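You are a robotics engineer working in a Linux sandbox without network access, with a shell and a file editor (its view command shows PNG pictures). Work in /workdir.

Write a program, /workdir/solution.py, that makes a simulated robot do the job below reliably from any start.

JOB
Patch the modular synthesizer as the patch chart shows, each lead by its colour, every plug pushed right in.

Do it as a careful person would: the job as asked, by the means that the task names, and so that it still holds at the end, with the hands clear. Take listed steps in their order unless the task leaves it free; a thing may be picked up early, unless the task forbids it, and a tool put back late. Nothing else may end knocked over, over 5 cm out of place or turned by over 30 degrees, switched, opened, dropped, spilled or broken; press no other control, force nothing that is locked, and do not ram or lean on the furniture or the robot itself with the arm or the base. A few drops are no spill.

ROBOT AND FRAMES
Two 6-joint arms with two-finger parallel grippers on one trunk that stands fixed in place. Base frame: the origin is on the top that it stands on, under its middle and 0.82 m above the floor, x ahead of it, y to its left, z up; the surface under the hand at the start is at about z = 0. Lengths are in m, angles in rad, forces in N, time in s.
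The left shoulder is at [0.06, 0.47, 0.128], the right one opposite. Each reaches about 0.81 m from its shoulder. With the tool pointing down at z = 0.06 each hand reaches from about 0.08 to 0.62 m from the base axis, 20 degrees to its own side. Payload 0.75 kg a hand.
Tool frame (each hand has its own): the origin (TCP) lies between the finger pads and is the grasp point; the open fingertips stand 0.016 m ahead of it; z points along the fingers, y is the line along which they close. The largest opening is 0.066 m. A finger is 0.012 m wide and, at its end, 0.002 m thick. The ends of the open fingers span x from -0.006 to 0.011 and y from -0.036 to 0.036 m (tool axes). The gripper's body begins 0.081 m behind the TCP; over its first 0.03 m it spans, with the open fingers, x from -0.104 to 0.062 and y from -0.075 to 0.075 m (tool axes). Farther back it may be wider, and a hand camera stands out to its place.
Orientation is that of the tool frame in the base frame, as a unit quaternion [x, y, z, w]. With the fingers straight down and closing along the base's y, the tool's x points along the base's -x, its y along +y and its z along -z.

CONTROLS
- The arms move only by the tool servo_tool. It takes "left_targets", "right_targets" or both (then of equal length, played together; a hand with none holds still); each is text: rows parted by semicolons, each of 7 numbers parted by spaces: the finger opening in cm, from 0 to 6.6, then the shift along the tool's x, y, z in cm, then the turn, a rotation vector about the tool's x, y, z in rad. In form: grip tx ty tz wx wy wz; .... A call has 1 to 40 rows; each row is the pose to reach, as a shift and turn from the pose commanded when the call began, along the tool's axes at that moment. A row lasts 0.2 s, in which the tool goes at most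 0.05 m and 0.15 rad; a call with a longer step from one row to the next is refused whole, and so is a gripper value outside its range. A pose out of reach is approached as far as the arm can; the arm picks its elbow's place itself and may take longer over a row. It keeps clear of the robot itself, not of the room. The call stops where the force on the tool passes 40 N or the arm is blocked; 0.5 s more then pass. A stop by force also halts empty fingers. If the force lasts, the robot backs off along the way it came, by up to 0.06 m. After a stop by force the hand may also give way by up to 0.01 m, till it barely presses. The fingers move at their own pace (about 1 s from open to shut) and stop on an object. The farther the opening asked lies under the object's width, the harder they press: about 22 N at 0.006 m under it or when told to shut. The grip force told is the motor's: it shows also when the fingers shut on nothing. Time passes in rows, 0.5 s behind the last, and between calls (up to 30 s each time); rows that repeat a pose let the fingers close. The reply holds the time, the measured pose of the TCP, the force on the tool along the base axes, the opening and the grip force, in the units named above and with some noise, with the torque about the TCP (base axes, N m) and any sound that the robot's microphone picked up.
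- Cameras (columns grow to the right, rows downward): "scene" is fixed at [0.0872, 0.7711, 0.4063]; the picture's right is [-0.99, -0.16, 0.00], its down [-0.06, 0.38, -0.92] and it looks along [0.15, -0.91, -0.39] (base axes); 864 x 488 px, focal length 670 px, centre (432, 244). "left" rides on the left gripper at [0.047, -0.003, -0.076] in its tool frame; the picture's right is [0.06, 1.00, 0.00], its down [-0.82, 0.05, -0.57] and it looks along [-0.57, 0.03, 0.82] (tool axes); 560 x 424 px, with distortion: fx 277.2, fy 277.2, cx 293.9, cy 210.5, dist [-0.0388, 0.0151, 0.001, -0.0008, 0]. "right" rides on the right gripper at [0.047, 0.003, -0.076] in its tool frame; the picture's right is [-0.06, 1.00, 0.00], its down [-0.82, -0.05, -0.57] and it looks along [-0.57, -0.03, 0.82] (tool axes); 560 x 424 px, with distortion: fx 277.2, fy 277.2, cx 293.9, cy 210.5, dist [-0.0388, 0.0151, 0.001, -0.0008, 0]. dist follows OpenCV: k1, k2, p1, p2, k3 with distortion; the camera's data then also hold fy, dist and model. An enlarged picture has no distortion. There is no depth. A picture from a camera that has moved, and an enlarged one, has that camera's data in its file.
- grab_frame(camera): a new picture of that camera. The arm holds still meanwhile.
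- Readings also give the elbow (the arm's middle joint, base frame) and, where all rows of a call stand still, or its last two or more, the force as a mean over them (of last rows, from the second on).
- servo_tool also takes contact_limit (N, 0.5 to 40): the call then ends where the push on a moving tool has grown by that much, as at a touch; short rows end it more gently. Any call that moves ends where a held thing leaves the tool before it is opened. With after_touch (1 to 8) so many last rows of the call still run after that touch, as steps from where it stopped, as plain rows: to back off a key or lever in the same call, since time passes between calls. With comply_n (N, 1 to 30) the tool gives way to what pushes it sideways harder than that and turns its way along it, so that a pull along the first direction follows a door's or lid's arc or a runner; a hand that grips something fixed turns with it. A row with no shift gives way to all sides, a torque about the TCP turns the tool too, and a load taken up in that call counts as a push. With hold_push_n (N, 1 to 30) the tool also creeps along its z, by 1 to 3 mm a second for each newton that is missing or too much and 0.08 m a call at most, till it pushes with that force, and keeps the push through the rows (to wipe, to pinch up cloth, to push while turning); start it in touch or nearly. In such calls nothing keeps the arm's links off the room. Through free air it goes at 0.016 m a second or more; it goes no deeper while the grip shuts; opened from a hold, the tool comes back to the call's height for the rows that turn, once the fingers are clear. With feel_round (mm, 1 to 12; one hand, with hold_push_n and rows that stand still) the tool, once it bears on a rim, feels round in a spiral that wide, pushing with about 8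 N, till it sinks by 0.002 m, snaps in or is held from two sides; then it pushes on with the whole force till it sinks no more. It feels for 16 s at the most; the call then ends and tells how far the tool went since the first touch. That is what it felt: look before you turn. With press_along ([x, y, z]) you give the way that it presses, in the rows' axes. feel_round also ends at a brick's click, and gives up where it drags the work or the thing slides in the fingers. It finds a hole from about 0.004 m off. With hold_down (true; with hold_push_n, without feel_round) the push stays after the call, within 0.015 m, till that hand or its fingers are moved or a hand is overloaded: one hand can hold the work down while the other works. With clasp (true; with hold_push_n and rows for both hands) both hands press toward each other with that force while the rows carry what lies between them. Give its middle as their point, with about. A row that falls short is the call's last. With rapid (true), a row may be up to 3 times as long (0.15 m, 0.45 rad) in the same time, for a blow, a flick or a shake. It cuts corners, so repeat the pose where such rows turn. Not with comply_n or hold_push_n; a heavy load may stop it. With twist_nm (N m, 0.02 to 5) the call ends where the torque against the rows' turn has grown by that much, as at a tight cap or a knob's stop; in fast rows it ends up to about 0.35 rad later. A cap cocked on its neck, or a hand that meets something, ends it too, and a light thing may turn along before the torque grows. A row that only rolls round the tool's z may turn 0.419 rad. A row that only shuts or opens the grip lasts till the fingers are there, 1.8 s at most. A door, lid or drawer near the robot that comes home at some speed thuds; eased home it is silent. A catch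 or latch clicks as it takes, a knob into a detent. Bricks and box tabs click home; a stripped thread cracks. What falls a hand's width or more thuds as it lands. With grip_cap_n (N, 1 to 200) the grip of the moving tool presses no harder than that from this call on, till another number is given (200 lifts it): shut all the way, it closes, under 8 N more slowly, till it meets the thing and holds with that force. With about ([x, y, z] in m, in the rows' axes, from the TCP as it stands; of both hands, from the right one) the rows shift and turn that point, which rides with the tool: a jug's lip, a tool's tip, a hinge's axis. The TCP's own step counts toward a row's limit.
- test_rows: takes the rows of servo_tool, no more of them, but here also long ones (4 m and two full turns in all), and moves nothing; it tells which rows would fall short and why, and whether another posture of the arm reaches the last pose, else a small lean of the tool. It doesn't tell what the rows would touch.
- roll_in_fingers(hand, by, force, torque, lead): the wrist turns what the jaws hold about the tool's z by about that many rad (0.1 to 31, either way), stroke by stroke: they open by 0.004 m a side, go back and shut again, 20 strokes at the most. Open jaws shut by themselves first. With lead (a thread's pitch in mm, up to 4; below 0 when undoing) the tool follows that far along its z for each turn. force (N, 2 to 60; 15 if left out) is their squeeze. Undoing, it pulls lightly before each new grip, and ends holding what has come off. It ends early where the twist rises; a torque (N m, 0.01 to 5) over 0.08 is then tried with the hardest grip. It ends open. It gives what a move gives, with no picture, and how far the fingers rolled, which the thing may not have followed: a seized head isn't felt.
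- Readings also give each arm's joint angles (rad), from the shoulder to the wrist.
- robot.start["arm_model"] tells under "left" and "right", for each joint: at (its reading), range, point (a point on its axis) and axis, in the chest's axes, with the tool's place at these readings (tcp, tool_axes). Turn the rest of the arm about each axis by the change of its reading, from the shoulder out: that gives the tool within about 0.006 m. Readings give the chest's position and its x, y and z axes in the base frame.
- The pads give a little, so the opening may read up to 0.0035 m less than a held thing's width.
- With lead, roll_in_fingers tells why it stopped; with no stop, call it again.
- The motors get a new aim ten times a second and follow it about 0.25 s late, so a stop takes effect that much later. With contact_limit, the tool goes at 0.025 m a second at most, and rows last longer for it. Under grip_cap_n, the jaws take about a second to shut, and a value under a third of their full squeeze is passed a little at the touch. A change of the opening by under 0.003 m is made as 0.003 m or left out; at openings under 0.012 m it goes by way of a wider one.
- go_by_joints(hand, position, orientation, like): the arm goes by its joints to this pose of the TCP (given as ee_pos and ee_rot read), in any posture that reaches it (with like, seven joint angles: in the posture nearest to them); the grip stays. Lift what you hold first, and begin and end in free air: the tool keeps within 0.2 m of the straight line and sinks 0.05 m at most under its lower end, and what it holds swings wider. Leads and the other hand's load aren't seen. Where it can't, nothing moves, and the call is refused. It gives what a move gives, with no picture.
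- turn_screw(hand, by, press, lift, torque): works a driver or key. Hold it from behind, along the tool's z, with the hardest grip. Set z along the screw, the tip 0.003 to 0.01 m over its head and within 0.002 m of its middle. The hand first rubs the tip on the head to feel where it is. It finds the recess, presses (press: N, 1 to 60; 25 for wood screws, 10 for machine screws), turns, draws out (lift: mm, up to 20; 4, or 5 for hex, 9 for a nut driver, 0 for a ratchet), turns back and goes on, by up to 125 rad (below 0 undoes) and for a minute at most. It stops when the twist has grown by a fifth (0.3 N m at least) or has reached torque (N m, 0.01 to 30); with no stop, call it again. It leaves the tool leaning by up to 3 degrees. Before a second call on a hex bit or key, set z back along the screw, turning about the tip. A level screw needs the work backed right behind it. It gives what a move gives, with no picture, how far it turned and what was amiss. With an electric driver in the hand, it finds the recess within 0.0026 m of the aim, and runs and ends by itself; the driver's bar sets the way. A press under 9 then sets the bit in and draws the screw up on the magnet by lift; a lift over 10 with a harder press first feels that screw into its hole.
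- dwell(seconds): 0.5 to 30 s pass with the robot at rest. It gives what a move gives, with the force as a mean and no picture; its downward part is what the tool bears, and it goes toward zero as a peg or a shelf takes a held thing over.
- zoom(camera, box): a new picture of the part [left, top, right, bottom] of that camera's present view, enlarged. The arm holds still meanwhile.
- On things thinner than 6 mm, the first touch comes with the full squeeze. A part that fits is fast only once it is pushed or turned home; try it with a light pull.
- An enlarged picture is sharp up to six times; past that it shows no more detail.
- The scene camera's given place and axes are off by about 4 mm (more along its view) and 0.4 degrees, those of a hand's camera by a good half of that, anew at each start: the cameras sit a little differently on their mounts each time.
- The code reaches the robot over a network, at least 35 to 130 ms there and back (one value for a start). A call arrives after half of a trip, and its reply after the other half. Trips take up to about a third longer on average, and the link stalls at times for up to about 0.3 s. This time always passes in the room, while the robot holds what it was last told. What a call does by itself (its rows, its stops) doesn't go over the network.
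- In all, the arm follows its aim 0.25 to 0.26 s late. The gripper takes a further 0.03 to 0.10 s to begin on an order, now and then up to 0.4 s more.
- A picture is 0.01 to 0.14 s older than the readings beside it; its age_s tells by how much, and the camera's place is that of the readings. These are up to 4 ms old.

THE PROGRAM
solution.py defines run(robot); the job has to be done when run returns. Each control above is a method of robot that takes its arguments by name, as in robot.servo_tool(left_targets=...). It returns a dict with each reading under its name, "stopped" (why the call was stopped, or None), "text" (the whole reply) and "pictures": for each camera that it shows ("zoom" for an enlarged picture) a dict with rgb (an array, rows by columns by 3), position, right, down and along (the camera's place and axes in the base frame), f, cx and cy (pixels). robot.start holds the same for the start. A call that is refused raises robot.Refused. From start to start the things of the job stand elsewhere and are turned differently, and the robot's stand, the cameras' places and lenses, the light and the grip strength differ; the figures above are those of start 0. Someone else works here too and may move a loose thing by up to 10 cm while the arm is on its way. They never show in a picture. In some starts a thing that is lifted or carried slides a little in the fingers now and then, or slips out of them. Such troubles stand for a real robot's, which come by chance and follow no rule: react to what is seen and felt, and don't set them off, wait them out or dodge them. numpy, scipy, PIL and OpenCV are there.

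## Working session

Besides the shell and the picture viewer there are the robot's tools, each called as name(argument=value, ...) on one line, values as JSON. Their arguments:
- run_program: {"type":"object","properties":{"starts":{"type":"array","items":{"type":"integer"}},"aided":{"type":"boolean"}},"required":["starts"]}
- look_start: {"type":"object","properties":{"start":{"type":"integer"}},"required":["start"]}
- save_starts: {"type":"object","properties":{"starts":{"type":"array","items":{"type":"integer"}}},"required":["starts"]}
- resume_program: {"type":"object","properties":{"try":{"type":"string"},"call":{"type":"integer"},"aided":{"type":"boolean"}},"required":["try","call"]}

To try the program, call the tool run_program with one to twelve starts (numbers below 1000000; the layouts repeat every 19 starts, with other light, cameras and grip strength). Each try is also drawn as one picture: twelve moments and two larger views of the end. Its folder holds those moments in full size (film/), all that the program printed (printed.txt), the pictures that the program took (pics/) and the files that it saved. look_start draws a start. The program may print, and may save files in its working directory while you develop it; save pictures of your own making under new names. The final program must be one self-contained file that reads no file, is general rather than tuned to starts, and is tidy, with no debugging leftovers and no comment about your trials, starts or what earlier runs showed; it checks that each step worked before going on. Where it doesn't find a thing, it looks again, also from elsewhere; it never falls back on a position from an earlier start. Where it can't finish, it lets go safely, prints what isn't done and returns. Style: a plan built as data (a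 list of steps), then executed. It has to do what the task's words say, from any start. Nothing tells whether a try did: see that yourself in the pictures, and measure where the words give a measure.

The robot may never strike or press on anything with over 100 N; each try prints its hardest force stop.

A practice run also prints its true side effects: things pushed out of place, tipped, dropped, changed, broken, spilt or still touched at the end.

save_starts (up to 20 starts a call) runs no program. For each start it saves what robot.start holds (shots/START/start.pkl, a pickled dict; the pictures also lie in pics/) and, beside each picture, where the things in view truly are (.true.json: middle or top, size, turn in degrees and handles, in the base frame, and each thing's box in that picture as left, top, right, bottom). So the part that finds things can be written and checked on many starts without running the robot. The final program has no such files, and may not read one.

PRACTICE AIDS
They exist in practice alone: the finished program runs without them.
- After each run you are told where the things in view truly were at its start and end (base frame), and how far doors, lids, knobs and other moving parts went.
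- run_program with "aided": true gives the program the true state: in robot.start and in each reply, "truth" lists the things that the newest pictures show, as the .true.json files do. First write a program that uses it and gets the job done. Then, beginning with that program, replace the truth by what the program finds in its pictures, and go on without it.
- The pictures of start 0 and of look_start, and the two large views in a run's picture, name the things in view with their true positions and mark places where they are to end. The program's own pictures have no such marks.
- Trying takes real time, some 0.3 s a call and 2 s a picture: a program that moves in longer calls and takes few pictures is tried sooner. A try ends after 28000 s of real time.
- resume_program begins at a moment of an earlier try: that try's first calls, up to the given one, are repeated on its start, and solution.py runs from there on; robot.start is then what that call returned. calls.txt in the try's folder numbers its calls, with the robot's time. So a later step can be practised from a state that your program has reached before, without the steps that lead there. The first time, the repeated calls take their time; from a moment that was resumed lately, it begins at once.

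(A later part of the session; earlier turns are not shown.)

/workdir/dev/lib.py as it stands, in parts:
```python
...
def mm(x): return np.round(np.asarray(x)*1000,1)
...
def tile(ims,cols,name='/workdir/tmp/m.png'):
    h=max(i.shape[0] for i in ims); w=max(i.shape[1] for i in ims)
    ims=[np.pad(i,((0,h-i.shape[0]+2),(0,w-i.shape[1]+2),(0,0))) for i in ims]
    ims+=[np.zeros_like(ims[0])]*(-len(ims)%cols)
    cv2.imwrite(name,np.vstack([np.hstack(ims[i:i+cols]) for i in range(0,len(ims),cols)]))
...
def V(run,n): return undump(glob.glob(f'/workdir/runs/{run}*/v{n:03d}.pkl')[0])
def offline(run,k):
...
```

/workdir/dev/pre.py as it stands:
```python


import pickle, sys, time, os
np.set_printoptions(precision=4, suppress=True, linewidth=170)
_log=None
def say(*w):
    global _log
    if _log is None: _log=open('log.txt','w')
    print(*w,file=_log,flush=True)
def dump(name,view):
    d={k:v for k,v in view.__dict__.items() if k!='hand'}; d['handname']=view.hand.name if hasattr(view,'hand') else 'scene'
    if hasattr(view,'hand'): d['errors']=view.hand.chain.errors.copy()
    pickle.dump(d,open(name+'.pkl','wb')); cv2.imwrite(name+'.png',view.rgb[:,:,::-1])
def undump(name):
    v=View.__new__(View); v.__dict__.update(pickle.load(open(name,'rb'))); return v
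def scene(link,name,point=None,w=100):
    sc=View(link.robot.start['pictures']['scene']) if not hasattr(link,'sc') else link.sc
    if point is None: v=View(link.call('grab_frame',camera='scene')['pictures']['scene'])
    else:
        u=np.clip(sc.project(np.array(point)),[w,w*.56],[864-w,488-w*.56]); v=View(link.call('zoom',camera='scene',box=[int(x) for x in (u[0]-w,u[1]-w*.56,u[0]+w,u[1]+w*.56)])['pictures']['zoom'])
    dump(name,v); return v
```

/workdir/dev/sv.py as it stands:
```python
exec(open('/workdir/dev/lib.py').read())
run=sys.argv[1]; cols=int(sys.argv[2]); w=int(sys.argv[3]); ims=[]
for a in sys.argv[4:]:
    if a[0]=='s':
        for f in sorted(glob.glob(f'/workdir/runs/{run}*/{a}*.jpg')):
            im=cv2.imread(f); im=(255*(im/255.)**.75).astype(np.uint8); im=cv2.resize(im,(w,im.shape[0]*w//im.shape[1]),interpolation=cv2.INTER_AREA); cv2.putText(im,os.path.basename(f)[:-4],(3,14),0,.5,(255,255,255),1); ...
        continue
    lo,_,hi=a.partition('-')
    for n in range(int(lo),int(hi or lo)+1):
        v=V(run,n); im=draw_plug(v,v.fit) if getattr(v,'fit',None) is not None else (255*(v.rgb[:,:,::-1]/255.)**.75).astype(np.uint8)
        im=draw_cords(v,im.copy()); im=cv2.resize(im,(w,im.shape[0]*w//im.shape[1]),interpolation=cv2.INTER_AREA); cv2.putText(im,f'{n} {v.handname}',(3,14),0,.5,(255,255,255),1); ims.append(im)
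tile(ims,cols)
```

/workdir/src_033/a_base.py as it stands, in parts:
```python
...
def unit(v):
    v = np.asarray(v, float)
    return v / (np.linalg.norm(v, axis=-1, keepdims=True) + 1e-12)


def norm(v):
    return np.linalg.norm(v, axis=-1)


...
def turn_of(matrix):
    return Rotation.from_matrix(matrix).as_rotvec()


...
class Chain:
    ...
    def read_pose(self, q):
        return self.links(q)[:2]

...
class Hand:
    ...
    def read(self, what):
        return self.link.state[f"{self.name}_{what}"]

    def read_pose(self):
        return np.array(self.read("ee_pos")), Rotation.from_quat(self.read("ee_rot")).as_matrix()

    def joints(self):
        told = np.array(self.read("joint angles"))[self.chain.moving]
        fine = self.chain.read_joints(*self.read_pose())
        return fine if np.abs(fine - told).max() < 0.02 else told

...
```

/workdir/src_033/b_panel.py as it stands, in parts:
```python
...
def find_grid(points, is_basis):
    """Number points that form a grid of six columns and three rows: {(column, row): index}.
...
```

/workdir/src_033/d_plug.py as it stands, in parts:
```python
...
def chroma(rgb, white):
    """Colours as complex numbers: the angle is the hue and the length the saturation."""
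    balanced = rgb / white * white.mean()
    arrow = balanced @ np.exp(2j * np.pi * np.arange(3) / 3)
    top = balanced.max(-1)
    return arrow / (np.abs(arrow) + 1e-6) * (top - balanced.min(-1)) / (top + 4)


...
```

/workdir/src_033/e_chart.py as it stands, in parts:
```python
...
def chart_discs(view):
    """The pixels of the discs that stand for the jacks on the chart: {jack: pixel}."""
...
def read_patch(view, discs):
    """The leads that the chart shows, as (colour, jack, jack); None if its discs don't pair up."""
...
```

```bash
cd /workdir; for s in 15 16 18; do echo == $s; grep -n -B9 -m1 "refused" runs/034_start$s/log.txt | cut -c1-200; done; grep -n -A12 "read_chart" runs/034_start16/log.txt | cut -c1-250 | head -20
```

```text
== 15
81-[259 441s]  grasp left None {'left': (0.5),'right': (0.8)}
82-[259 441s]  grasp right ((1.3),'[-5.2 0. 11.5][90. 0.]',(0.024)) {'left': (0.5),'right': (0.8)}
83-[266 449s]  close_on ('right','[-5.2 0. 11.5][90. 0.]','w',0.002,'at',[ 233.,-216.5, 24.2],'z',[ 0.01,0.02,-1. ],'err',[ 0.6,-0.4,0.3])
84-[268 450s] hand_over right yellow (2,0)
85-[277 468s]  measure [55,56] ([ 192.4,-170.8,135.7],[-0.7,-0.59,-0.4 ],'d',[0.2,0.,0. ],[0.98,0.75])
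86-[283 476s]  miss left [-0.5 -0.2 -3.6]
87-[287 479s]  miss left [ 0.1 -1.5 1.2]
88-[292 484s]  close_on ('left','[ 8.8 0. 23.3][25. 0.]','w',0.0085,'at',[ 208.5,-156.,147.1],'z',[-0.38,-0.6,-0.71],'err',[-0.1,-0.2,-0.1])
89-[296 488s] set_plug left yellow (2,0)
90:[298 498s] SAY yellow lead,jack (2,0): servo_tool was refused: row 1 steps farther than a row can; nothing moved; trying again
== 16
539-[1692 2685s]  pin [281,282,283] True dtip [-2. -0.7 -2.9] [0.3 0.9 0.7] [0.7 0.6 0.6] shift [[ 0.3,-0. ],[ 0.3,-0. ]]
540-[1692 2685s]  sight_pin ('left','[ 8.6 0.2 22.1][27. -0.]')
541-[1702 2702s]  sink [231.1 -87.6 55.9] [231.3 -87.5 53.1]
542-[1704 2704s]  push ((10.6),[1.0,-2.8,5.9]
543-[1704 2704s]  enter (True,(10.6),[1.0,-2.8,5.9],'x',[-0.23,0.86,-0.45])
544-[1708 2709s]  push ((-0.3),[0.9,-5.5,16.0]
545-[1711 2710s]  seat orange [284,285] 1.2
546-[1711 2710s]  search orange [284,285] [[232.0,-91.0,56.0],[-0.0,-0.0,-1.0],0.65)]
547-[1711 2710s]  measure [284,285] ([230.1,-85.9,53.7],[-0.08,0.21,-0.97],'d',[-0.9,1.5,-1.5],[0.44,0.58])
548:[1711 2710s] SAY orange lead,jack (3,2): servo_tool was refused: row 1 steps farther than a row can; nothing moved; trying again
== 18
164-[525 801s]  place_panel (True,[334.4,-39.9,16.1])
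165-[525 801s]  trace red [97,98,99] 2 0.48 zmax 126.3 mid [319. 156. 88.]
166-[534 818s]  measure [100,101] ([312.4,81.9,75.5],[-0.01,-0.01,-1. ],'d',[-1.,0.2,0.9],[0.7,0.95])
167-[534 818s]  pin [100,101] True dtip [ 0.2 0.4 -0.1] [0.7 1. ] [1. 1.] shift [[0.6,0.2],[0.6,0.2]]
168-[534 818s]  sight_pin ('right','[10.3 0.9 21.5][35. -0.]')
169-[538 827s]  sink [313.8 80.1 55.6] [313.  80.4 53.2]
170-[540 830s]  push ((10.4),[0.7,1.1,5.7]
171-[540 830s]  enter (True,(10.4),[0.7,1.1,5.7],'x',[-0.53,-0.63,-0.57])
172-[546 836s]  push ((-1.1),[0.6,11.0,19.0]
173:[546 836s] SAY yellow lead,jack (0,1): servo_tool was refused: row 1 steps farther than a row can; nothing moved; trying again
2:[57 102s] read_chart
3:[84 133s] SAY read_chart did not work out: the chart can't be read
4:[84 133s] read_chart
5:[112 169s] SAY read_chart did not work out: the chart can't be read
6:[112 169s] read_chart
7-[127 189s] find_leads
8-[133 196s]  search red [41,42] [[186.0,132.0,14.0],[-0.0,-1.0,0.0],0.94),[231.0,132.0,15.0],[0.0,-1.0,0.1],0.94)]
9-[133 196s]  search yellow [41,42] []
10-[133 196s]  search blue [41,42] [[279.0,133.0,14.0],[0.0,-1.0,0.0],0.84),[323.0,132.0,13.0],[0.0,-1.0,-0.0],0.83)]
11-[133 196s]  search green [41,42] []
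12-[133 196s]  search purple [41,42] [[370.0,131.0,14.0],[-0.0,-1.0,0.1],0.83),[414.0,131.0,14.0],[-0.1,-1.0,0.1],0.83)]
13-[133 196s]  search orange [41,42] []
14-[139 206s]  search red [43,44] []
15-[139 206s]  search yellow [43,44] [[185.0,-258.0,9.0],[-0.0,1.0,-0.0],0.88),[230.0,-257.0,11.0],[0.0,1.0,0.0],0.85)]
16-[139 206s]  search blue [43,44] []
17-[139 206s]  search green [43,44] [[278.0,-260.0,12.0],[-0.0,1.0,0.0],0.8),[323.0,-260.0,11.0],[0.0,1.0,0.0],0.78)]
18-[139 206s]  search purple [43,44] []
```

```bash
cd /workdir && cat src/e_chart.py; grep -n "SAY\|REPLY" runs/034_start16/log.txt | cut -c1-220
```

```text
# ---------------------------------------------------------------- the chart

HUES = {"red": 0, "orange": 25, "yellow": 52, "green": 130, "cyan": 185, "blue": 225, "purple": 280, "pink": 330}


def name_of(colour):
    return min(HUES, key=lambda name: abs(wrap(np.angle(colour) - np.radians(HUES[name]))))


def chart_discs(view):
    """The pixels of the discs that stand for the jacks on the chart: {jack: pixel}."""
    paper = cv2.GaussianBlur((view.rgb / view.white).min(2).astype(np.float32), (0, 0), 0.8)

    def around(radius):
        shifts = radius * np.exp(1j * np.arange(16) * np.pi / 8)
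        return np.array([cv2.warpAffine(paper, np.array([[1, 0, s.real], [0, 1, s.imag]]), paper.shape[::-1])
                         for s in shifts])

    score = np.max([1 - around(0.55 * r).max(0) / (np.sort(around(1.5 * r), 0)[4] + 0.05) for r in (3.5, 4.5, 6, 8)], 0)
    score = cv2.GaussianBlur(score, (0, 0), 1.0)
    pixels = np.argwhere((score == ndimage.maximum_filter(score, 11)) & (score > 0.3))[:, ::-1].astype(float)
    right, down = view.axes[:, :2].T @ -Y, view.axes[:, :2].T @ -unit([0.5, 0, 1])

    def is_basis(a, b):
        return 20 < norm(a) < 90 and 0.4 < norm(b) / norm(a) < 1 and min(unit(a) @ unit(right), unit(b) @ unit(down)) > 0.8

    found = find_grid(pixels, is_basis) if len(pixels) >= 16 else {}
    if len(found) < len(JACKS):
        return {}
    nodes = np.array(list(found), float)
    mapping = cv2.findHomography(nodes, pixels[list(found.values())])[0]
    return dict(zip(found, cv2.perspectiveTransform(nodes[None], mapping)[0]))


def read_patch(view, discs):
    """The leads that the chart shows, as (colour, jack, jack); None if its discs don't pair up."""
    smooth = cv2.GaussianBlur(view.rgb.astype(np.float32), (0, 0), 1.0)
    colours = {jack: chroma(smooth[round(v), round(u)], view.white) for jack, (u, v) in discs.items()}
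    jacks = sorted(jack for jack in colours if abs(colours[jack]) > 0.3)
    partner = {a: min((b for b in jacks if b != a), key=lambda b: abs(np.angle(colours[a] / colours[b])), default=None)
               for a in jacks}
    if not jacks or any(partner.get(b) != a or abs(np.angle(colours[a] / colours[b])) > 0.2 for a, b in partner.items()):
        return None
    return [((colours[a] + colours[b]) / 2, a, b) for a, b in partner.items() if a < b]


def meeting_point(places, rays):
    """The point nearest to some lines."""
    across = np.eye(3) - rays[:, :, None] * rays[:, None]
    return np.linalg.solve(across.sum(0), apply(across, places).sum(0))


def chart_corners(readings):
    """The corners of a box round the chart, from its discs as seen in several views."""
    places = np.array([view.place for view, _ in readings])
    discs = np.array([meeting_point(places, np.array([view.rays([pixels[jack]])[0] for view, pixels in readings]))
                      for jack in JACKS])
    across, down, _ = np.linalg.lstsq(np.c_[np.array(list(JACKS)), np.ones(len(JACKS))], discs, rcond=None)[0]
    back = unit(np.cross(across, down))
    return discs.mean(0) + box((-3.8, 3.8), (-4.2, 5.0), (-0.003, 0.08)) @ np.array([across, down, back])
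3:[84 133s] SAY read_chart did not work out: the chart can't be read
5:[112 169s] SAY read_chart did not work out: the chart can't be read
131:[484 755s] SAY yellow lead,jack (2,0): the yellow plug is not seen to be home in jack (2,0); trying again
279:[928 1503s] SAY purple lead,jack (3,1): the right hand doesn't get to the plug; trying again
310:[1031 1638s] SAY purple lead,jack (3,1): the purple plug jams in jack (3,1); trying again
513:[1619 2565s] SAY orange lead,jack (3,2): the orange plug jams in jack (3,2); trying again
548:[1711 2710s] SAY orange lead,jack (3,2): servo_tool was refused: row 1 steps farther than a row can; nothing moved; trying again
705:[2081 3399s] SAY blue lead,jack (3,0): jack (3,0) has no plug in it; trying again
735:[2136 3537s] REPLY stopped in row 16 (left hand): the arm was blocked; the commanded pose is now the measured one ['stops so far: 1','stopped in row 16 (left hand): the arm was blocked; the commanded pose is now the 
736:[2137 3538s] SAY blue lead,jack (3,0): the left hand was stopped: stopped in row 16 (left hand): the arm was blocked; the commanded pose is now the measured one; trying again
```

```bash
cd /workdir && sed -n 88,135p runs/034_start15/log.txt | cut -c1-200; sed -n 295,312p runs/034_start15/calls.txt; python3 dev/sv.py 034_start16 6 330 19-40
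```

```text
[292 484s]  close_on ('left','[ 8.8 0. 23.3][25. 0.]','w',0.0085,'at',[ 208.5,-156.,147.1],'z',[-0.38,-0.6,-0.71],'err',[-0.1,-0.2,-0.1])
[296 488s] set_plug left yellow (2,0)
[298 498s] SAY yellow lead,jack (2,0): servo_tool was refused: row 1 steps farther than a row can; nothing moved; trying again
[298 498s] recover yellow (2,0)
[301 501s] set_plug left yellow (2,0)
[302 505s] SAY yellow lead,jack (2,0): servo_tool was refused: row 1 steps farther than a row can; nothing moved; trying again
[302 505s] recover yellow (2,0)
[305 508s] set_plug left yellow (2,0)
[306 512s] SAY yellow lead,jack (2,0): servo_tool was refused: row 1 steps farther than a row can; nothing moved; trying again
[306 512s] recover yellow (2,0)
[309 515s] set_plug left yellow (2,0)
[310 519s] SAY yellow lead,jack (2,0): servo_tool was refused: row 1 steps farther than a row can; nothing moved; trying again
[310 519s] recover yellow (2,0)
[313 522s] lay_down left yellow
[315 527s] SAY yellow lead,jack (2,0): servo_tool was refused: row 1 steps farther than a row can; nothing moved; trying again
[315 527s] recover yellow (2,0)
[316 528s] SAY yellow lead,jack (2,0): servo_tool was refused: row 1 steps farther than a row can; nothing moved; trying again
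[316 528s] recover yellow (2,0)
[317 530s] SAY yellow lead,jack (2,0): servo_tool was refused: row 1 steps farther than a row can; nothing moved; trying again
[317 530s] recover yellow (2,0)
[318 531s] SAY yellow lead,jack (2,0): servo_tool was refused: row 1 steps farther than a row can; nothing moved; trying again
[318 531s] recover yellow (2,0)
[319 532s] SAY yellow lead,jack (2,0): servo_tool was refused: row 1 steps farther than a row can; nothing moved; trying again
[319 532s] recover yellow (2,0)
[320 533s] SAY plug_in did not work out: servo_tool was refused: row 1 steps farther than a row can; nothing moved
[320 533s] survey
[329 558s] SAY servo_tool was refused: row 1 steps farther than a row can; nothing moved; trying again
[335 567s]  place_panel (True,[277.8,-23.5,47.7])
[335 567s]  trace red [57,58,59] 2 0.59 zmax 137.1 mid [249. 163. 122.]
[335 567s] STATE 3 call 335
[335 567s] plug_in yellow (0,1)
[335 567s] pick_up yellow (0,1)
[335 567s] locate yellow
[341 579s]  search yellow [60,61] [[240.0,-65.0,68.0],[0.9,0.2,0.4],0.84),[191.0,-27.0,17.0],[0.7,-0.7,0.2],0.81)]
[341 579s]  grasp left ((4.1),'[10.7 0. 15.8][-120.  0.]',(0.024)) {'left': (1.2),'right': (2.1)}
[341 579s]  grasp left None {'left': (1.2),'right': (2.1)}
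[341 579s]  grasp right ((2.6),'[11.5 0. 13.7][-105.  0.]',(0.024)) {'left': (1.2),'right': (2.1)}
[341 579s]  grasp right None {'left': (1.2),'right': (2.1)}
[348 594s]  measure [63,62] ([242.3,-64.5,63.8],[0.95,0.18,0.24],'d',[ 2.1,0.5,-4.1],[0.98,0.9 ])
[348 594s]  grasp left ((3.9),'[11.5 0. 13.7][-105.  0.]',(0.024)) {'left': (1.2),'right': (2.1)}
[348 594s]  grasp right ((2.3),'[11.5 0. 13.7][-105.  0.]',(0.024)) {'left': (1.2),'right': (2.1)}
[355 604s]  close_on ('right','[11.5 0. 13.7][-105.  0.]','w',0.002,'at',[254.2,-61.6,77.1],'z',[-0.02,-0.,-1. ],'err',[ 0.3,0.8,-0.3])
[357 606s] hand_over right yellow (0,1)
[365 619s]  measure [64,65] ([220.5,-88.6,127.3],[ 0.1,-0.95,-0.29],'d',[0.2,1.4,1.3],[0.93,0.97])
[373 628s]  miss left [-0.5 2.5 9.5]
[376 632s]  close_on ('left','[ 8.8 0. 23.3][25. 0.]','w',0.0088,'at',[218.1,-64.9,135.2],'z',[-0.04,-0.77,-0.63],'err',[-0.5,0.4,-0.7])
[380 636s] set_plug left yellow (0,1)
[390 655s]  measure [67,68] ([251.8,96.4,75. ],[ 0.01,-0.02,-1. ],'d',[-0.5,0.2,0. ],[0.75,0.85])
295 488.5 s servo_tool
296 488.6 s zoom
297 493.6 s servo_tool
298 497.6 s servo_tool
299 498.7 s servo_tool
300 499.9 s servo_tool
301 500.7 s servo_tool
302 504.9 s servo_tool
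303 506.0 s servo_tool
304 507.2 s servo_tool
305 508.0 s servo_tool
306 511.9 s servo_tool
307 513.0 s servo_tool
308 514.2 s servo_tool
309 515.0 s servo_tool
310 519.1 s servo_tool
311 520.2 s servo_tool
312 521.4 s servo_tool
```

View /workdir/tmp/m.png

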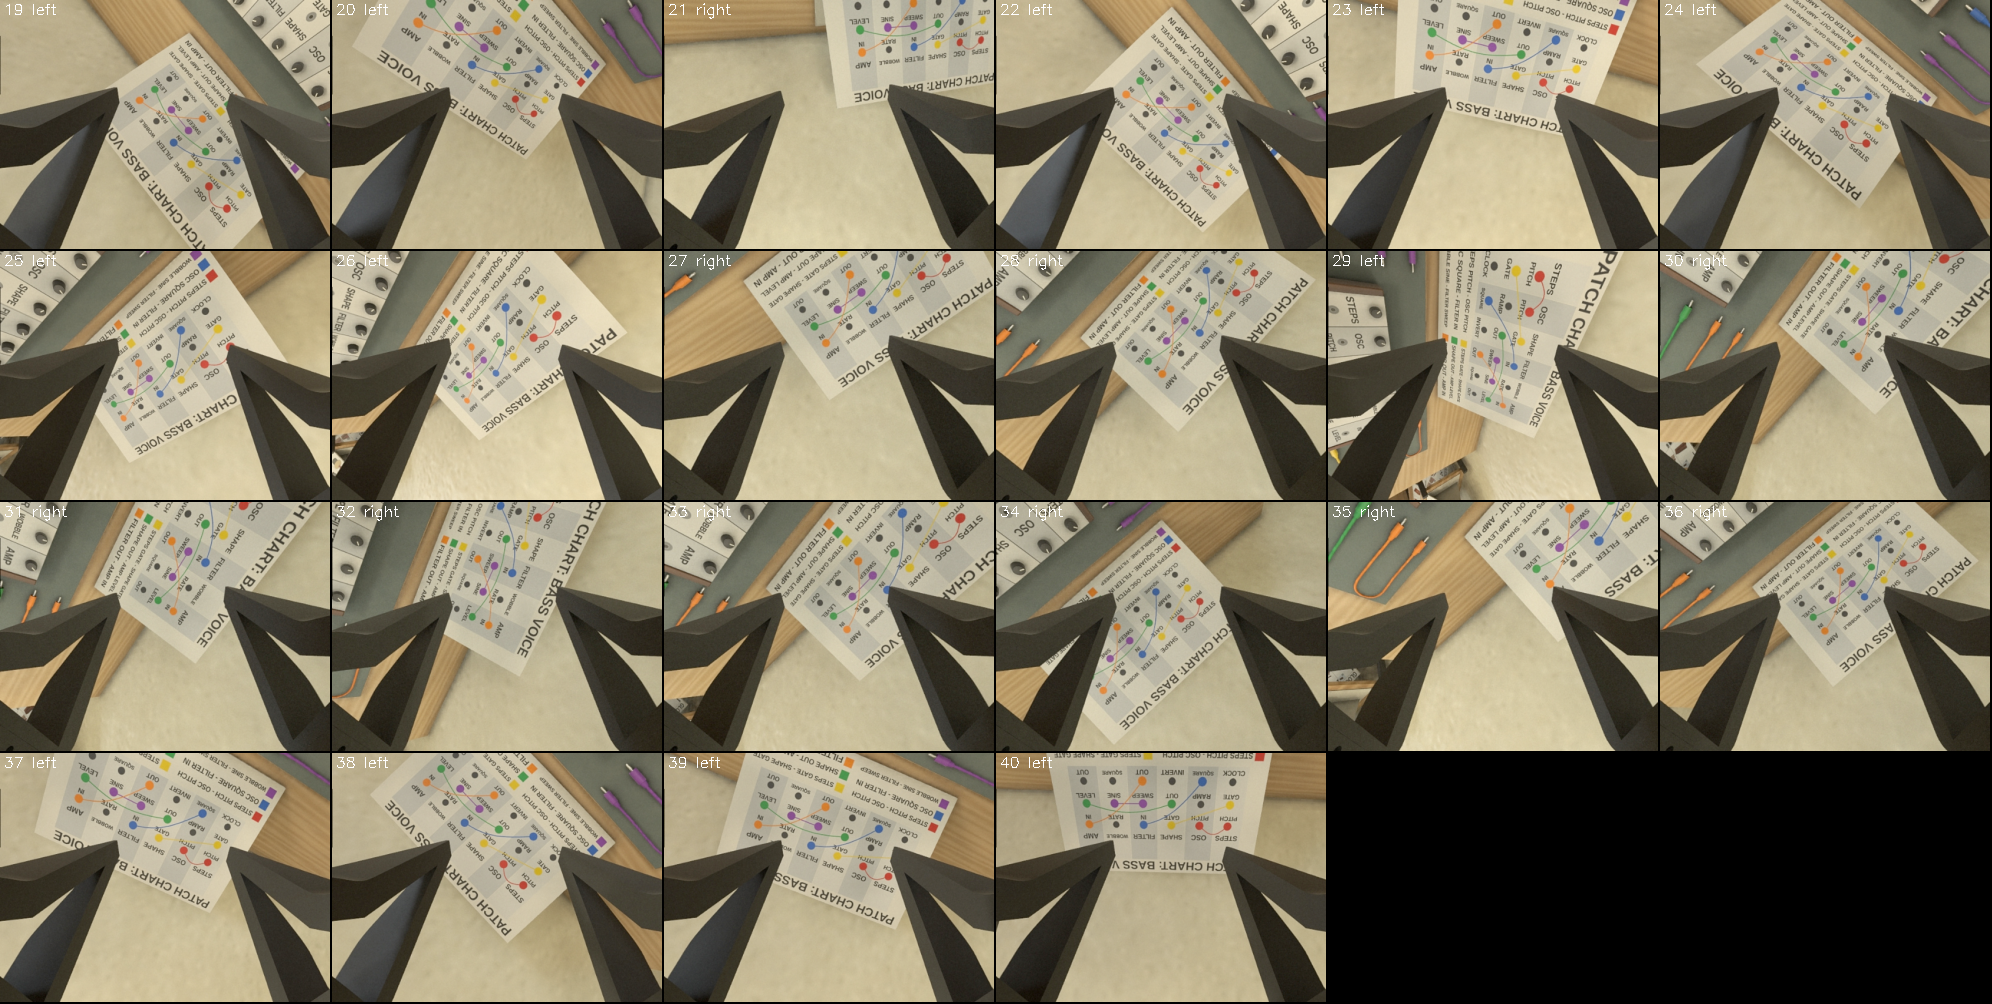

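```bash
cd /workdir && cat > tmp/t.py <<'EOF'
exec(open('/workdir/dev/lib.py').read())
for n in range(19,41):
    v=V('034_start16',n); d=chart_discs(v); p=read_patch(v,d) if d else None
    s=''
    if d and not p:
        smooth = cv2.GaussianBlur(v.rgb.astype(np.float32), (0, 0), 1.0)
        s=[(j,round(abs(c),2),round(np.degrees(np.angle(c)))) for j,(u,w) in d.items() for c in [chroma(smooth[round(w), round(u)], v.white)] if abs(c)>.15]
    print(n,v.handname,len(d),p and len(p),s)
EOF
python3 tmp/t.py; grep -n "def find_grid" -A40 src/b_panel.py; ls runs/034_start15 | grep -v "^v[0-9]\|^s[0-9]"; ls runs/034_start15/film; cat runs/034_start15/pics/3[0-3]*.json | head -60
```

```text
19 left 0 None 
20 left 0 None 
21 right 0 None 
22 left 0 None 
23 left 18 6 
24 left 0 None 
25 left 0 None 
26 left 0 None 
27 right 0 None 
28 right 0 None 
29 left 0 None 
30 right 0 None 
31 right 0 None 
32 right 0 None 
33 right 0 None 
34 right 0 None 
35 right 0 None 
36 right 18 6 
37 left 0 None 
38 left 0 None 
39 left 0 None 
40 left 18 6 
18:def find_grid(points, is_basis):
19-    """Number points that form a grid of six columns and three rows: {(column, row): index}.
20-
21-    `is_basis` tells whether two steps may be those to the next column and the next row.  The
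22-    points found must span the whole grid, so that their numbering is beyond doubt.
23-    """
24-    best = {}
25-    for i, seed in enumerate(points):
26-        if i in best.values():
27-            continue
28-        near = np.argsort(norm(points - seed))[1:9]
29-        for j, k in itertools.permutations(near, 2):
30-            if not is_basis(points[j] - seed, points[k] - seed):
31-                continue
32-            found = grow_grid(points, {(0, 0): i, (1, 0): j, (0, 1): k})
33-            for c0, r0 in itertools.product(range(-5, 1), range(-2, 1)):
34-                window = {(c - c0, r - r0): n for (c, r), n in found.items() if (c - c0, r - r0) in JACKS}
35-                rows = np.bincount([r for _, r in window], minlength=3)
36-                if len(window) > len(best) and rows.min() >= 2 and len({c for c, _ in window}) == 6:
37-                    best = window
38-    return best
39-
40-
41-def grow_grid(points, found):
42-    while True:
43-        nodes, places = np.array(list(found), float), points[list(found.values())]
44-        mapping = None
45-        if len(found) >= 8 and np.sum(np.unique(nodes[:, 1], return_counts=True)[1] >= 3) >= 2:
46-            mapping = cv2.findHomography(nodes, places)[0]
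47-        if mapping is None:
48-            mapping = np.vstack([np.linalg.lstsq(np.c_[nodes, np.ones(len(nodes))], places, rcond=None)[0].T, [0, 0, 1]])
49-        count = len(found)
50-        for node in {(c + a, r + b) for c, r in found for a in (-1, 0, 1) for b in (-1, 0, 1)} - set(found):
51-            here, below = cv2.perspectiveTransform(np.array([[node, (node[0], node[1] + 1)]], float), mapping)[0]
52-            n = int(np.argmin(norm(points - here)))
53-            if norm(points[n] - here) < 0.14 * norm(below - here) and n not in found.values():
54-                found[node] = n
55-        if len(found) == count or len(found) > 30:
56-            return found
57-
58-
calls.txt
film
film.png
log.txt
pics
printed.txt
solution.py
state00.pkl
state01.pkl
state02.pkl
state03.pkl
state04.pkl
state05.pkl
state06.pkl
state07.pkl
state08.pkl
state09.pkl
state10.pkl
state11.pkl
state12.pkl
state14.pkl
00_0s.png
01_81s.png
02_136s.png
03_284s.png
04_550s.png
05_757s.png
06_1036s.png
07_1276s.png
08_1760s.png
09_2404s.png
10_2666s.png
11_3091s.png
{"position": [-0.374, -0.577, 0.4593], "right": [0.7282, -0.6854, 0.0], "down": [-0.2356, -0.2504, -0.939], "along": [0.6436, 0.6838, -0.3438], "f": 1258.3, "cx": 304.4, "cy": 189.6, "age_s": 0.101}{"position": [0.216, -0.0985, 0.2483], "right": [-0.4623, 0.7969, -0.389], "down": [0.8729, 0.4861, -0.0416], "along": [0.1559, -0.3587, -0.9204], "f": 819.0, "cx": 303.4, "cy": 433.3, "age_s": 0.028}{"position": [0.1806, -0.2612, 0.1644], "right": [-0.6765, 0.3673, 0.6383], "down": [0.7048, 0.0711, 0.7059], "along": [0.2139, 0.9274, -0.307], "f": 730.3, "cx": 269.9, "cy": 195.5, "age_s": 0.054}{"position": [-0.374, -0.577, 0.4593], "right": [0.7282, -0.6854, 0.0], "down": [-0.2356, -0.2504, -0.939], "along": [0.6436, 0.6838, -0.3438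], "f": 1258.3, "cx": 304.4, "cy": 189.6, "age_s": 0.05}
```

```bash
cd /workdir && cat > tmp/t.py <<'EOF'
exec(open('/workdir/dev/lib.py').read())
ims=[]
for n in (20,24,26,29,37,39):
    view=V('034_start16',n)
    paper = cv2.GaussianBlur((view.rgb / view.white).min(2).astype(np.float32), (0, 0), 0.8)
    def around(radius):
        shifts = radius * np.exp(1j * np.arange(16) * np.pi / 8)
        return np.array([cv2.warpAffine(paper, np.array([[1, 0, s.real], [0, 1, s.imag]]), paper.shape[::-1]) for s in shifts])
    score = np.max([1 - around(0.55 * r).max(0) / (np.sort(around(1.5 * r), 0)[4] + 0.05) for r in (3.5, 4.5, 6, 8)], 0)
    score = cv2.GaussianBlur(score, (0, 0), 1.0)
    pixels = np.argwhere((score == ndimage.maximum_filter(score, 11)) & (score > 0.3))[:, ::-1].astype(float)
    right, down = view.axes[:, :2].T @ -Y, view.axes[:, :2].T @ -unit([0.5, 0, 1])
    def is_basis(a, b):
        return 20 < norm(a) < 90 and 0.4 < norm(b) / norm(a) < 1 and min(unit(a) @ unit(right), unit(b) @ unit(down)) > 0.8
    found = find_grid(pixels, is_basis)
    im=view.rgb[:,:,::-1].copy()
    for i,p in enumerate(pixels): cv2.circle(im,tuple(p.astype(int)),10,(0,0,255) if i in found.values() else (255,0,0),1)
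    print(n,len(pixels),len(found)); ims.append(im)
tile(ims,3)
EOF
python3 tmp/t.py
```

```text
20 100 16
24 91 17
26 93 17
29 111 0
37 74 17
39 100 17
```

View /workdir/tmp/m.png

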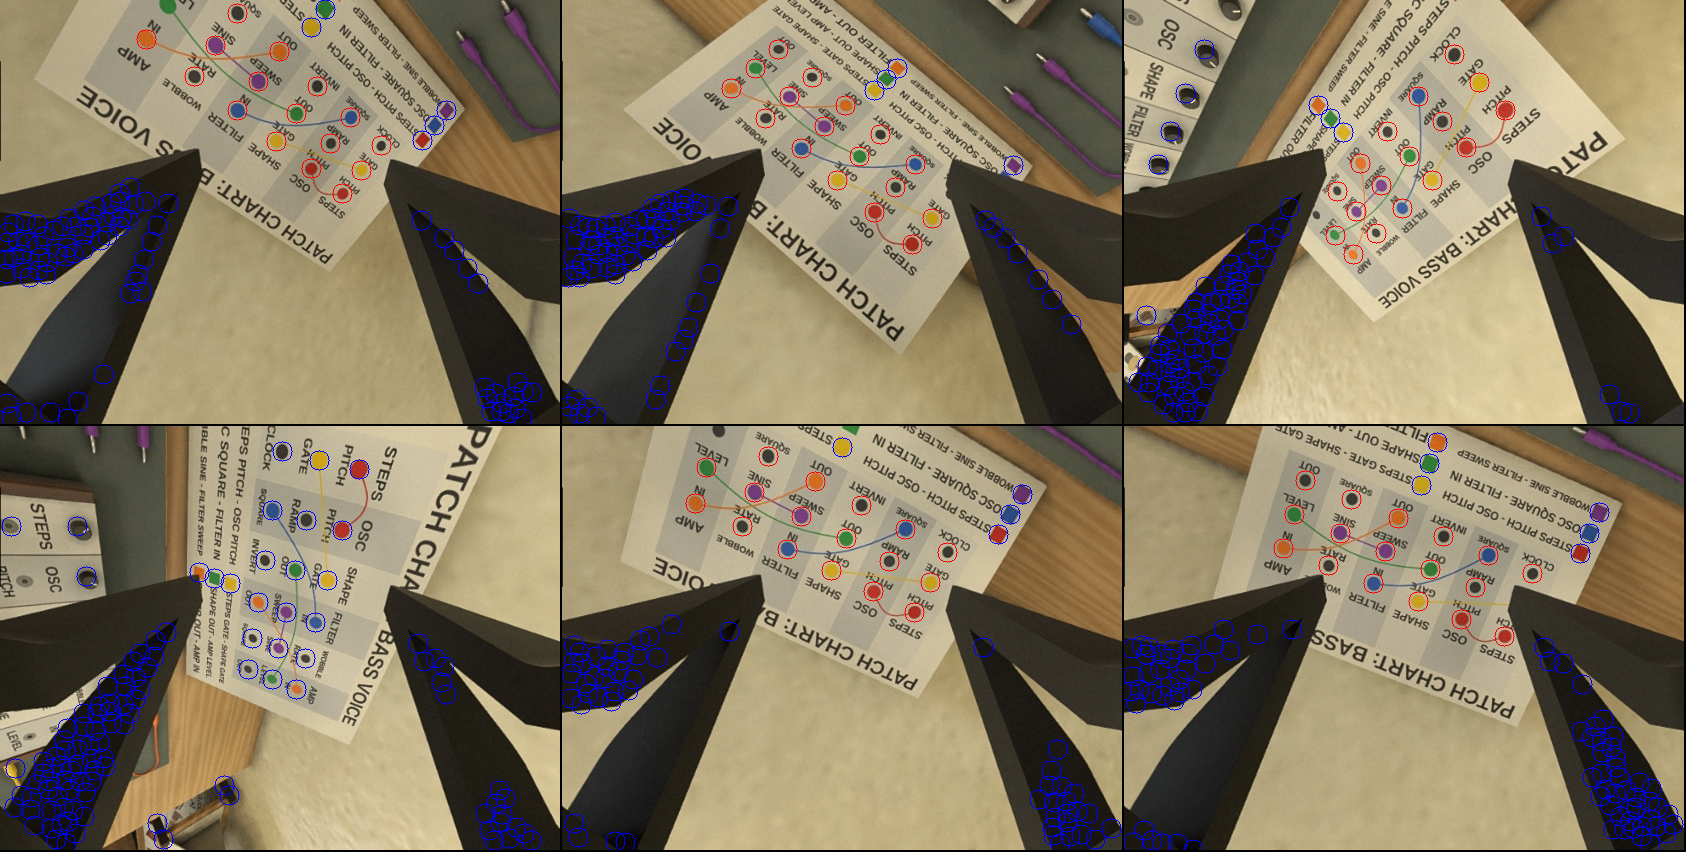

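```bash
cd /workdir && grep -c go_by_joints runs/034_start15/calls.txt; sed -n 312,345p runs/034_start15/calls.txt | tr '\n' ';'; cat > tmp/t.py <<'EOF'
exec(open('/workdir/dev/lib.py').read())
for k in (2,3,4):
    j=offline('034_start15',k)
    for h in j.hands:
        p,r=h.read_pose(); print(k,h.name,np.round(h.joints(),2),np.round(h.read('joint angles'),2),'cmd-read',mm(h.command[0]-p),np.round(turn_of(h.command[1]@r.T),3),'lead',np.round(h.lead[:,0],3))
print(h.chain.low,h.chain.high, j.hands[0].chain.low, j.hands[0].chain.high)
for n in range(55,66):
    v=V('034_start15',n); print(n,v.handname,np.round(v.joints,2))
ims=[cv2.imread(f) for f in sorted(glob.glob('/workdir/runs/034_start15/s029*.jpg'))+['/workdir/runs/034_start15/film/04_550s.png']]
tile(ims,2)
EOF
python3 tmp/t.py
```

```text
0
312 521.4 s servo_tool;313 522.2 s servo_tool;314 526.2 s servo_tool;315 527.4 s servo_tool;316 528.5 s servo_tool;317 529.6 s servo_tool;318 530.7 s servo_tool;319 531.9 s servo_tool;320 533.0 s servo_tool;321 538.4 s servo_tool;322 543.2 s servo_tool;323 545.0 s servo_tool;324 549.8 s servo_tool;325 551.6 s servo_tool;326 552.4 s servo_tool;327 552.5 s grab_frame;328 557.5 s servo_tool;329 558.4 s servo_tool;330 560.4 s servo_tool;331 561.2 s servo_tool;332 561.3 s grab_frame;333 566.3 s servo_tool;334 567.3 s servo_tool;335 567.4 s grab_frame;336 572.5 s servo_tool;337 573.3 s servo_tool;338 573.4 s grab_frame;339 578.2 s servo_tool;340 579.0 s servo_tool;341 579.1 s grab_frame;342 583.8 s servo_tool;343 584.6 s servo_tool;344 584.6 s zoom;345 589.6 s servo_tool;2 left [0.7  0.6  0.55 0.77 1.69 2.56] [0.7  0.6  0.   0.55 0.77 1.7  2.56] cmd-read [-1.9  0.2  2.9] [-0.006 -0.002 -0.003] lead [ 0.002 -0.008  0.006  0.    -0.004 -0.002]
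2 right [ 0.6  -0.42  1.85  0.87  0.98  2.12] [ 0.6  -0.42  0.    1.85  0.87  0.98  2.12] cmd-read [ 1.   2.6 -1.6] [-0.006  0.008 -0.003] lead [ 0.004  0.008 -0.007 -0.007 -0.001  0.011]
3 left [ 0.97 -0.47  1.64  0.41  1.01  2.22] [ 0.97 -0.47  0.    1.64  0.42  1.01  2.22] cmd-read [-1.6  1.6  4.1] [-0.012  0.    -0.003] lead [ 0.    -0.135  0.072 -0.013 -0.044 -0.031]
3 right [ 0.73 -0.56  2.18  1.    0.75  1.65] [ 0.74 -0.56  0.    2.18  1.    0.75  1.66] cmd-read [0.3 1.5 0.4] [-0.006  0.004  0.001] lead [ 0.004  0.007 -0.009 -0.006 -0.001  0.012]
4 left [0.71 0.42 0.85 0.76 1.65 2.35] [0.71 0.42 0.   0.85 0.76 1.66 2.35] cmd-read [-1.8  0.   3.4] [-0.007 -0.002  0.001] lead [ 0.001 -0.005 -0.002  0.001 -0.001  0.005]
4 right [ 0.43 -0.03  1.84  1.05  1.35  1.54] [ 0.43 -0.04  0.    1.84  1.05  1.35  1.54] cmd-read [ 0.8  1.5 -1.3] [-0.008  0.    -0.005] lead [-0.002  0.004 -0.004  0.002 -0.007  0.005]
[-3.0543 -1.8151  0.0349 -3.0543 -1.8326 -3.0543] [3.0543 1.2217 3.1067 3.0543 2.1991 3.0543] [-3.0543 -1.8151  0.0349 -3.0543 -1.8326 -3.0543] [3.0543 1.2217 3.1067 3.0543 2.1991 3.0543]
55 left [1.11 0.73 0.84 0.68 1.21 1.31]
56 right [ 0.68 -0.24  2.41  1.06  0.94 -0.91]
57 right [0.77 0.25 0.98 0.59 1.5  2.37]
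58 left [ 0.96 -0.47  1.63  0.43  1.02  2.22]
59 right [ 0.73 -0.56  2.18  1.    0.75  1.65]
60 right [ 1.24 -0.07  1.78  0.23  1.1   1.77]
61 right [0.87 0.36 1.56 0.87 1.42 1.81]
62 right [0.89 0.36 1.46 0.56 1.4  1.78]
63 right [ 1.26  0.25  1.57 -0.23  1.17  1.11]
64 left [1.12 0.17 1.86 0.86 0.47 2.28]
65 right [ 1.16 -0.13  2.17  0.08  0.46  2.51]
```

View /workdir/tmp/m.png

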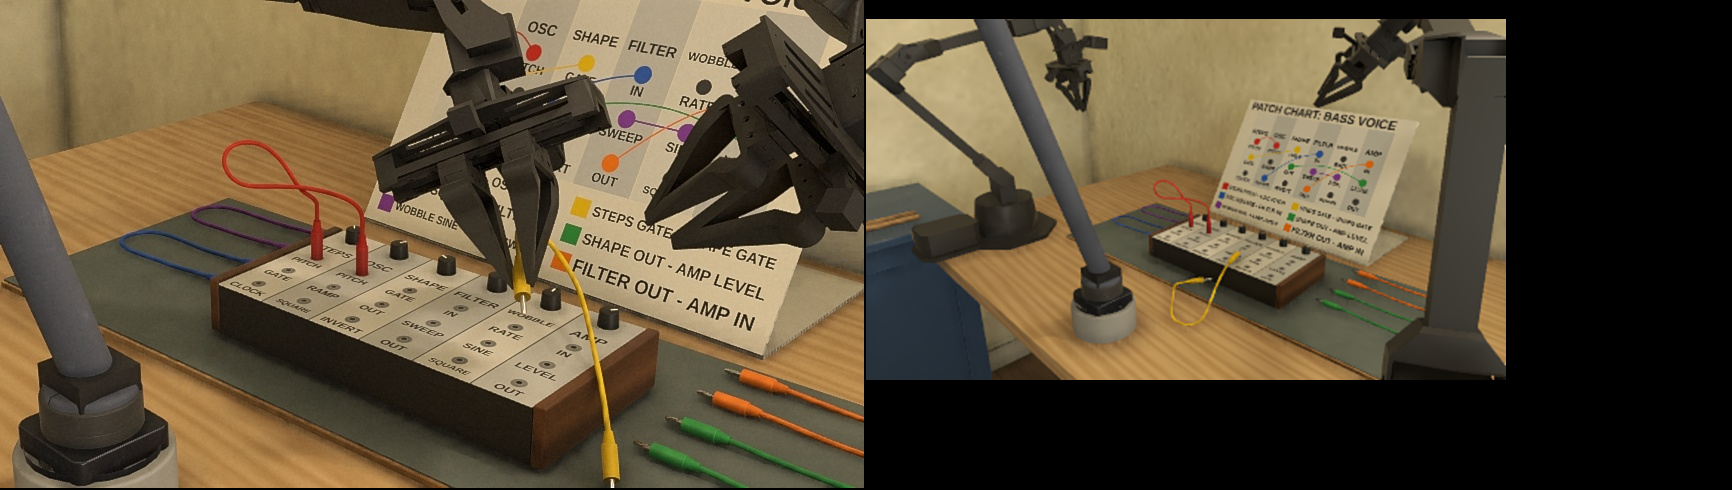

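```bash
cd /workdir && cat > solution.py <<'EOF'
import numpy as np, cv2
def run(robot):
    s=robot.start
    for k in s:
        if k.startswith(('left','right')): print(k,s[k])
    print(s['text'][:1500])
    for cam in ('scene','left','right'):
        r=robot.grab_frame(camera=cam); cv2.imwrite(f'x_{cam}.png',r['pictures'][cam]['rgb'][:,:,::-1])
    r=robot.dwell(seconds=2)
    for k in r:
        if k.startswith(('left')): print(k,r[k])
EOF
```

```text
(no output)
```

resume_program(try="runs/034_start15", call=298)

```text
start 15: the program ran to its end; ended at 501 s after 4 calls; force stops 0; side effects: sy yellow b is still touched; sy yellow lead is still touched; picture: runs/035_start15/film.png
truly, at the start (base frame, m): red patch lead middle [0.187, 0.272, 0.01]; red plug middle [0.171, 0.177, 0.013], turned 98.0 degrees; red plug middle [0.215, 0.179, 0.013], turned 58.0 degrees; yellow patch lead middle [0.225, -0.324, 0.01]; yellow plug middle [0.197, -0.232, 0.013], turned 112.0 degrees; yellow plug middle [0.241, -0.229, 0.013], turned 134.0 degrees; blue patch lead middle [0.279, 0.278, 0.01]; blue plug middle [0.263, 0.183, 0.013], turned 152.0 degrees; blue plug middle [0.306, 0.185, 0.013], turned 50.0 degrees; green patch lead middle [0.317, -0.318, 0.01]; green plug middle [0.289, -0.226, 0.013], turned 99.0 degrees; green plug middle [0.333, -0.223, 0.013], turned 105.0 degrees; purple patch lead middle [0.37, 0.283, 0.01]; purple plug middle [0.354, 0.188, 0.013], turned 99.0 degrees; purple plug middle [0.398, 0.191, 0.013], turned 142.0 degrees; orange patch lead middle [0.408, -0.312, 0.01]
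truly, at the end (base frame, m): red patch lead middle [0.28, 0.122, 0.116]; red plug middle [0.292, 0.052, 0.064], turned 143.0 degrees; red plug middle [0.289, 0.099, 0.064], turned 10.0 degrees; yellow patch lead middle [0.293, -0.102, 0.152]; yellow plug middle [0.253, -0.188, 0.029], turned 72.0 degrees; yellow plug middle [0.294, 0.001, 0.17], turned -88.0 degrees; blue patch lead middle [0.279, 0.278, 0.01]; green patch lead middle [0.317, -0.318, 0.01]; green plug middle [0.289, -0.226, 0.013], turned 143.0 degrees; green plug middle [0.333, -0.223, 0.013], turned 146.0 degrees; purple patch lead middle [0.37, 0.283, 0.01]; orange patch lead middle [0.408, -0.312, 0.01]; orange plug middle [0.38, -0.22, 0.013], turned 148.0 degrees; orange plug middle [0.424, -0.217, 0.013], turned 156.0 degrees; modular synthesizer middle [0.283, -0.021, 0.037], turned -86.0 degrees; synthesizer board middle [0.298, -0.02, 0.004], turned -86.0 degrees
left_ee_pos [0.2983, 0.003, 0.1837]
left_ee_rot [0.961, 0.164, -0.221, -0.003]
left_contact_force [14.6, -22.7, 13.8]
left_moment [-0.09, 0.01, -0.01]
left_width 0.0085
left_grasp_force 26.0
left_joint angles [0.951, 1.033, 0.0, 0.075, 0.49, 2.183, -1.599]
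left_elbow [0.2271, 0.235, 0.2301]
right_ee_pos [0.2242, -0.2526, 0.1988]
right_ee_rot [-0.407, 0.81, 0.415, 0.072]
right_contact_force [0.7, 0.7, 1.0]
right_moment [-0.03, -0.01, 0.0]
right_width 0.024
right_grasp_force 0.2
right_joint angles [0.33, -0.401, 0.0, 2.311, 0.904, 1.33, -0.88]
right_elbow [0.001, -0.4899, 0.4271]
left joints allow a turn about the tool's z of [1.222, -4.712]
t: 497.6
left_ee_pos: [0.2983, 0.003, 0.1837]
left_ee_rot: [0.961, 0.164, -0.221, -0.003]
left_contact_force: [14.6, -22.7, 13.8]
left_moment: [-0.09, 0.01, -0.01]
left_width: 0.0085
left_grasp_force: 26.0
left_joint angles: [0.951, 1.033, 0.0, 0.075, 0.49, 2.183, -1.599]
left_elbow: [0.2271, 0.235, 0.2301]
right_ee_pos: [0.2242, -0.2526, 0.1988]
right_ee_rot: [-0.407, 0.81, 0.415, 0.072]
right_contact_force: [0.7, 0.7, 1.0]
right_moment: [-0.03, -0.01, 0.0]
right_width: 0.024
right_grasp_force: 0.2
right_joint angles: [0.33, -0.401, 0.0, 2.311, 0.904, 1.33, -0.88]
right_elbow: [0.001, -0.4899, 0.4271]
left joints allow a turn about the tool's z of: [1.222, -4.712]
chest position: [-0.0001, -0.0, 0.1281]
chest axes: [[1.0, 0.0, 0.0], [0.0, 1.0, 0.0], [0.0, 0.0, 1.0]]
left_ee_pos [0.2982, 0.0033, 0.183]
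left_ee_rot [0.961, 0.164, -0.221, -0.003]
left_contact_force [15.5, -23.0, 14.0]
left_mean force [15.25, -23.0, 13.68]
left_moment [-0.08, 0.05, 0.01]
left_width 0.0085
left_grasp_force 26.0
left_joint angles [0.951, 1.035, 0.0, 0.075, 0.489, 2.183, -1.599]
left_elbow [0.2271, 0.235, 0.2301]
```

```bash
cd /workdir && python3 -c "
import cv2,numpy as np
a,b,c=[cv2.imread(f'runs/035_start15/x_{n}.png') for n in ('scene','left','right')]
h=488; f=lambda i:np.pad(i,((0,h-i.shape[0]),(0,0),(0,0)))
cv2.imwrite('tmp/m.png',(255*(np.hstack([f(a),f(b),f(c)])/255.)**.7).astype('uint8'))"; cat runs/035_start15/printed.txt | head -40
```

```text
left_ee_pos [0.2983, 0.003, 0.1837]
left_ee_rot [0.961, 0.164, -0.221, -0.003]
left_contact_force [14.6, -22.7, 13.8]
left_moment [-0.09, 0.01, -0.01]
left_width 0.0085
left_grasp_force 26.0
left_joint angles [0.951, 1.033, 0.0, 0.075, 0.49, 2.183, -1.599]
left_elbow [0.2271, 0.235, 0.2301]
right_ee_pos [0.2242, -0.2526, 0.1988]
right_ee_rot [-0.407, 0.81, 0.415, 0.072]
right_contact_force [0.7, 0.7, 1.0]
right_moment [-0.03, -0.01, 0.0]
right_width 0.024
right_grasp_force 0.2
right_joint angles [0.33, -0.401, 0.0, 2.311, 0.904, 1.33, -0.88]
right_elbow [0.001, -0.4899, 0.4271]
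left joints allow a turn about the tool's z of [1.222, -4.712]
t: 497.6
left_ee_pos: [0.2983, 0.003, 0.1837]
left_ee_rot: [0.961, 0.164, -0.221, -0.003]
left_contact_force: [14.6, -22.7, 13.8]
left_moment: [-0.09, 0.01, -0.01]
left_width: 0.0085
left_grasp_force: 26.0
left_joint angles: [0.951, 1.033, 0.0, 0.075, 0.49, 2.183, -1.599]
left_elbow: [0.2271, 0.235, 0.2301]
right_ee_pos: [0.2242, -0.2526, 0.1988]
right_ee_rot: [-0.407, 0.81, 0.415, 0.072]
right_contact_force: [0.7, 0.7, 1.0]
right_moment: [-0.03, -0.01, 0.0]
right_width: 0.024
right_grasp_force: 0.2
right_joint angles: [0.33, -0.401, 0.0, 2.311, 0.904, 1.33, -0.88]
right_elbow: [0.001, -0.4899, 0.4271]
left joints allow a turn about the tool's z of: [1.222, -4.712]
chest position: [-0.0001, -0.0, 0.1281]
chest axes: [[1.0, 0.0, 0.0], [0.0, 1.0, 0.0], [0.0, 0.0, 1.0]]
left_ee_pos [0.2982, 0.0033, 0.183]
left_ee_rot [0.961, 0.164, -0.221, -0.003]
left_contact_force [15.5, -23.0, 14.0]
```

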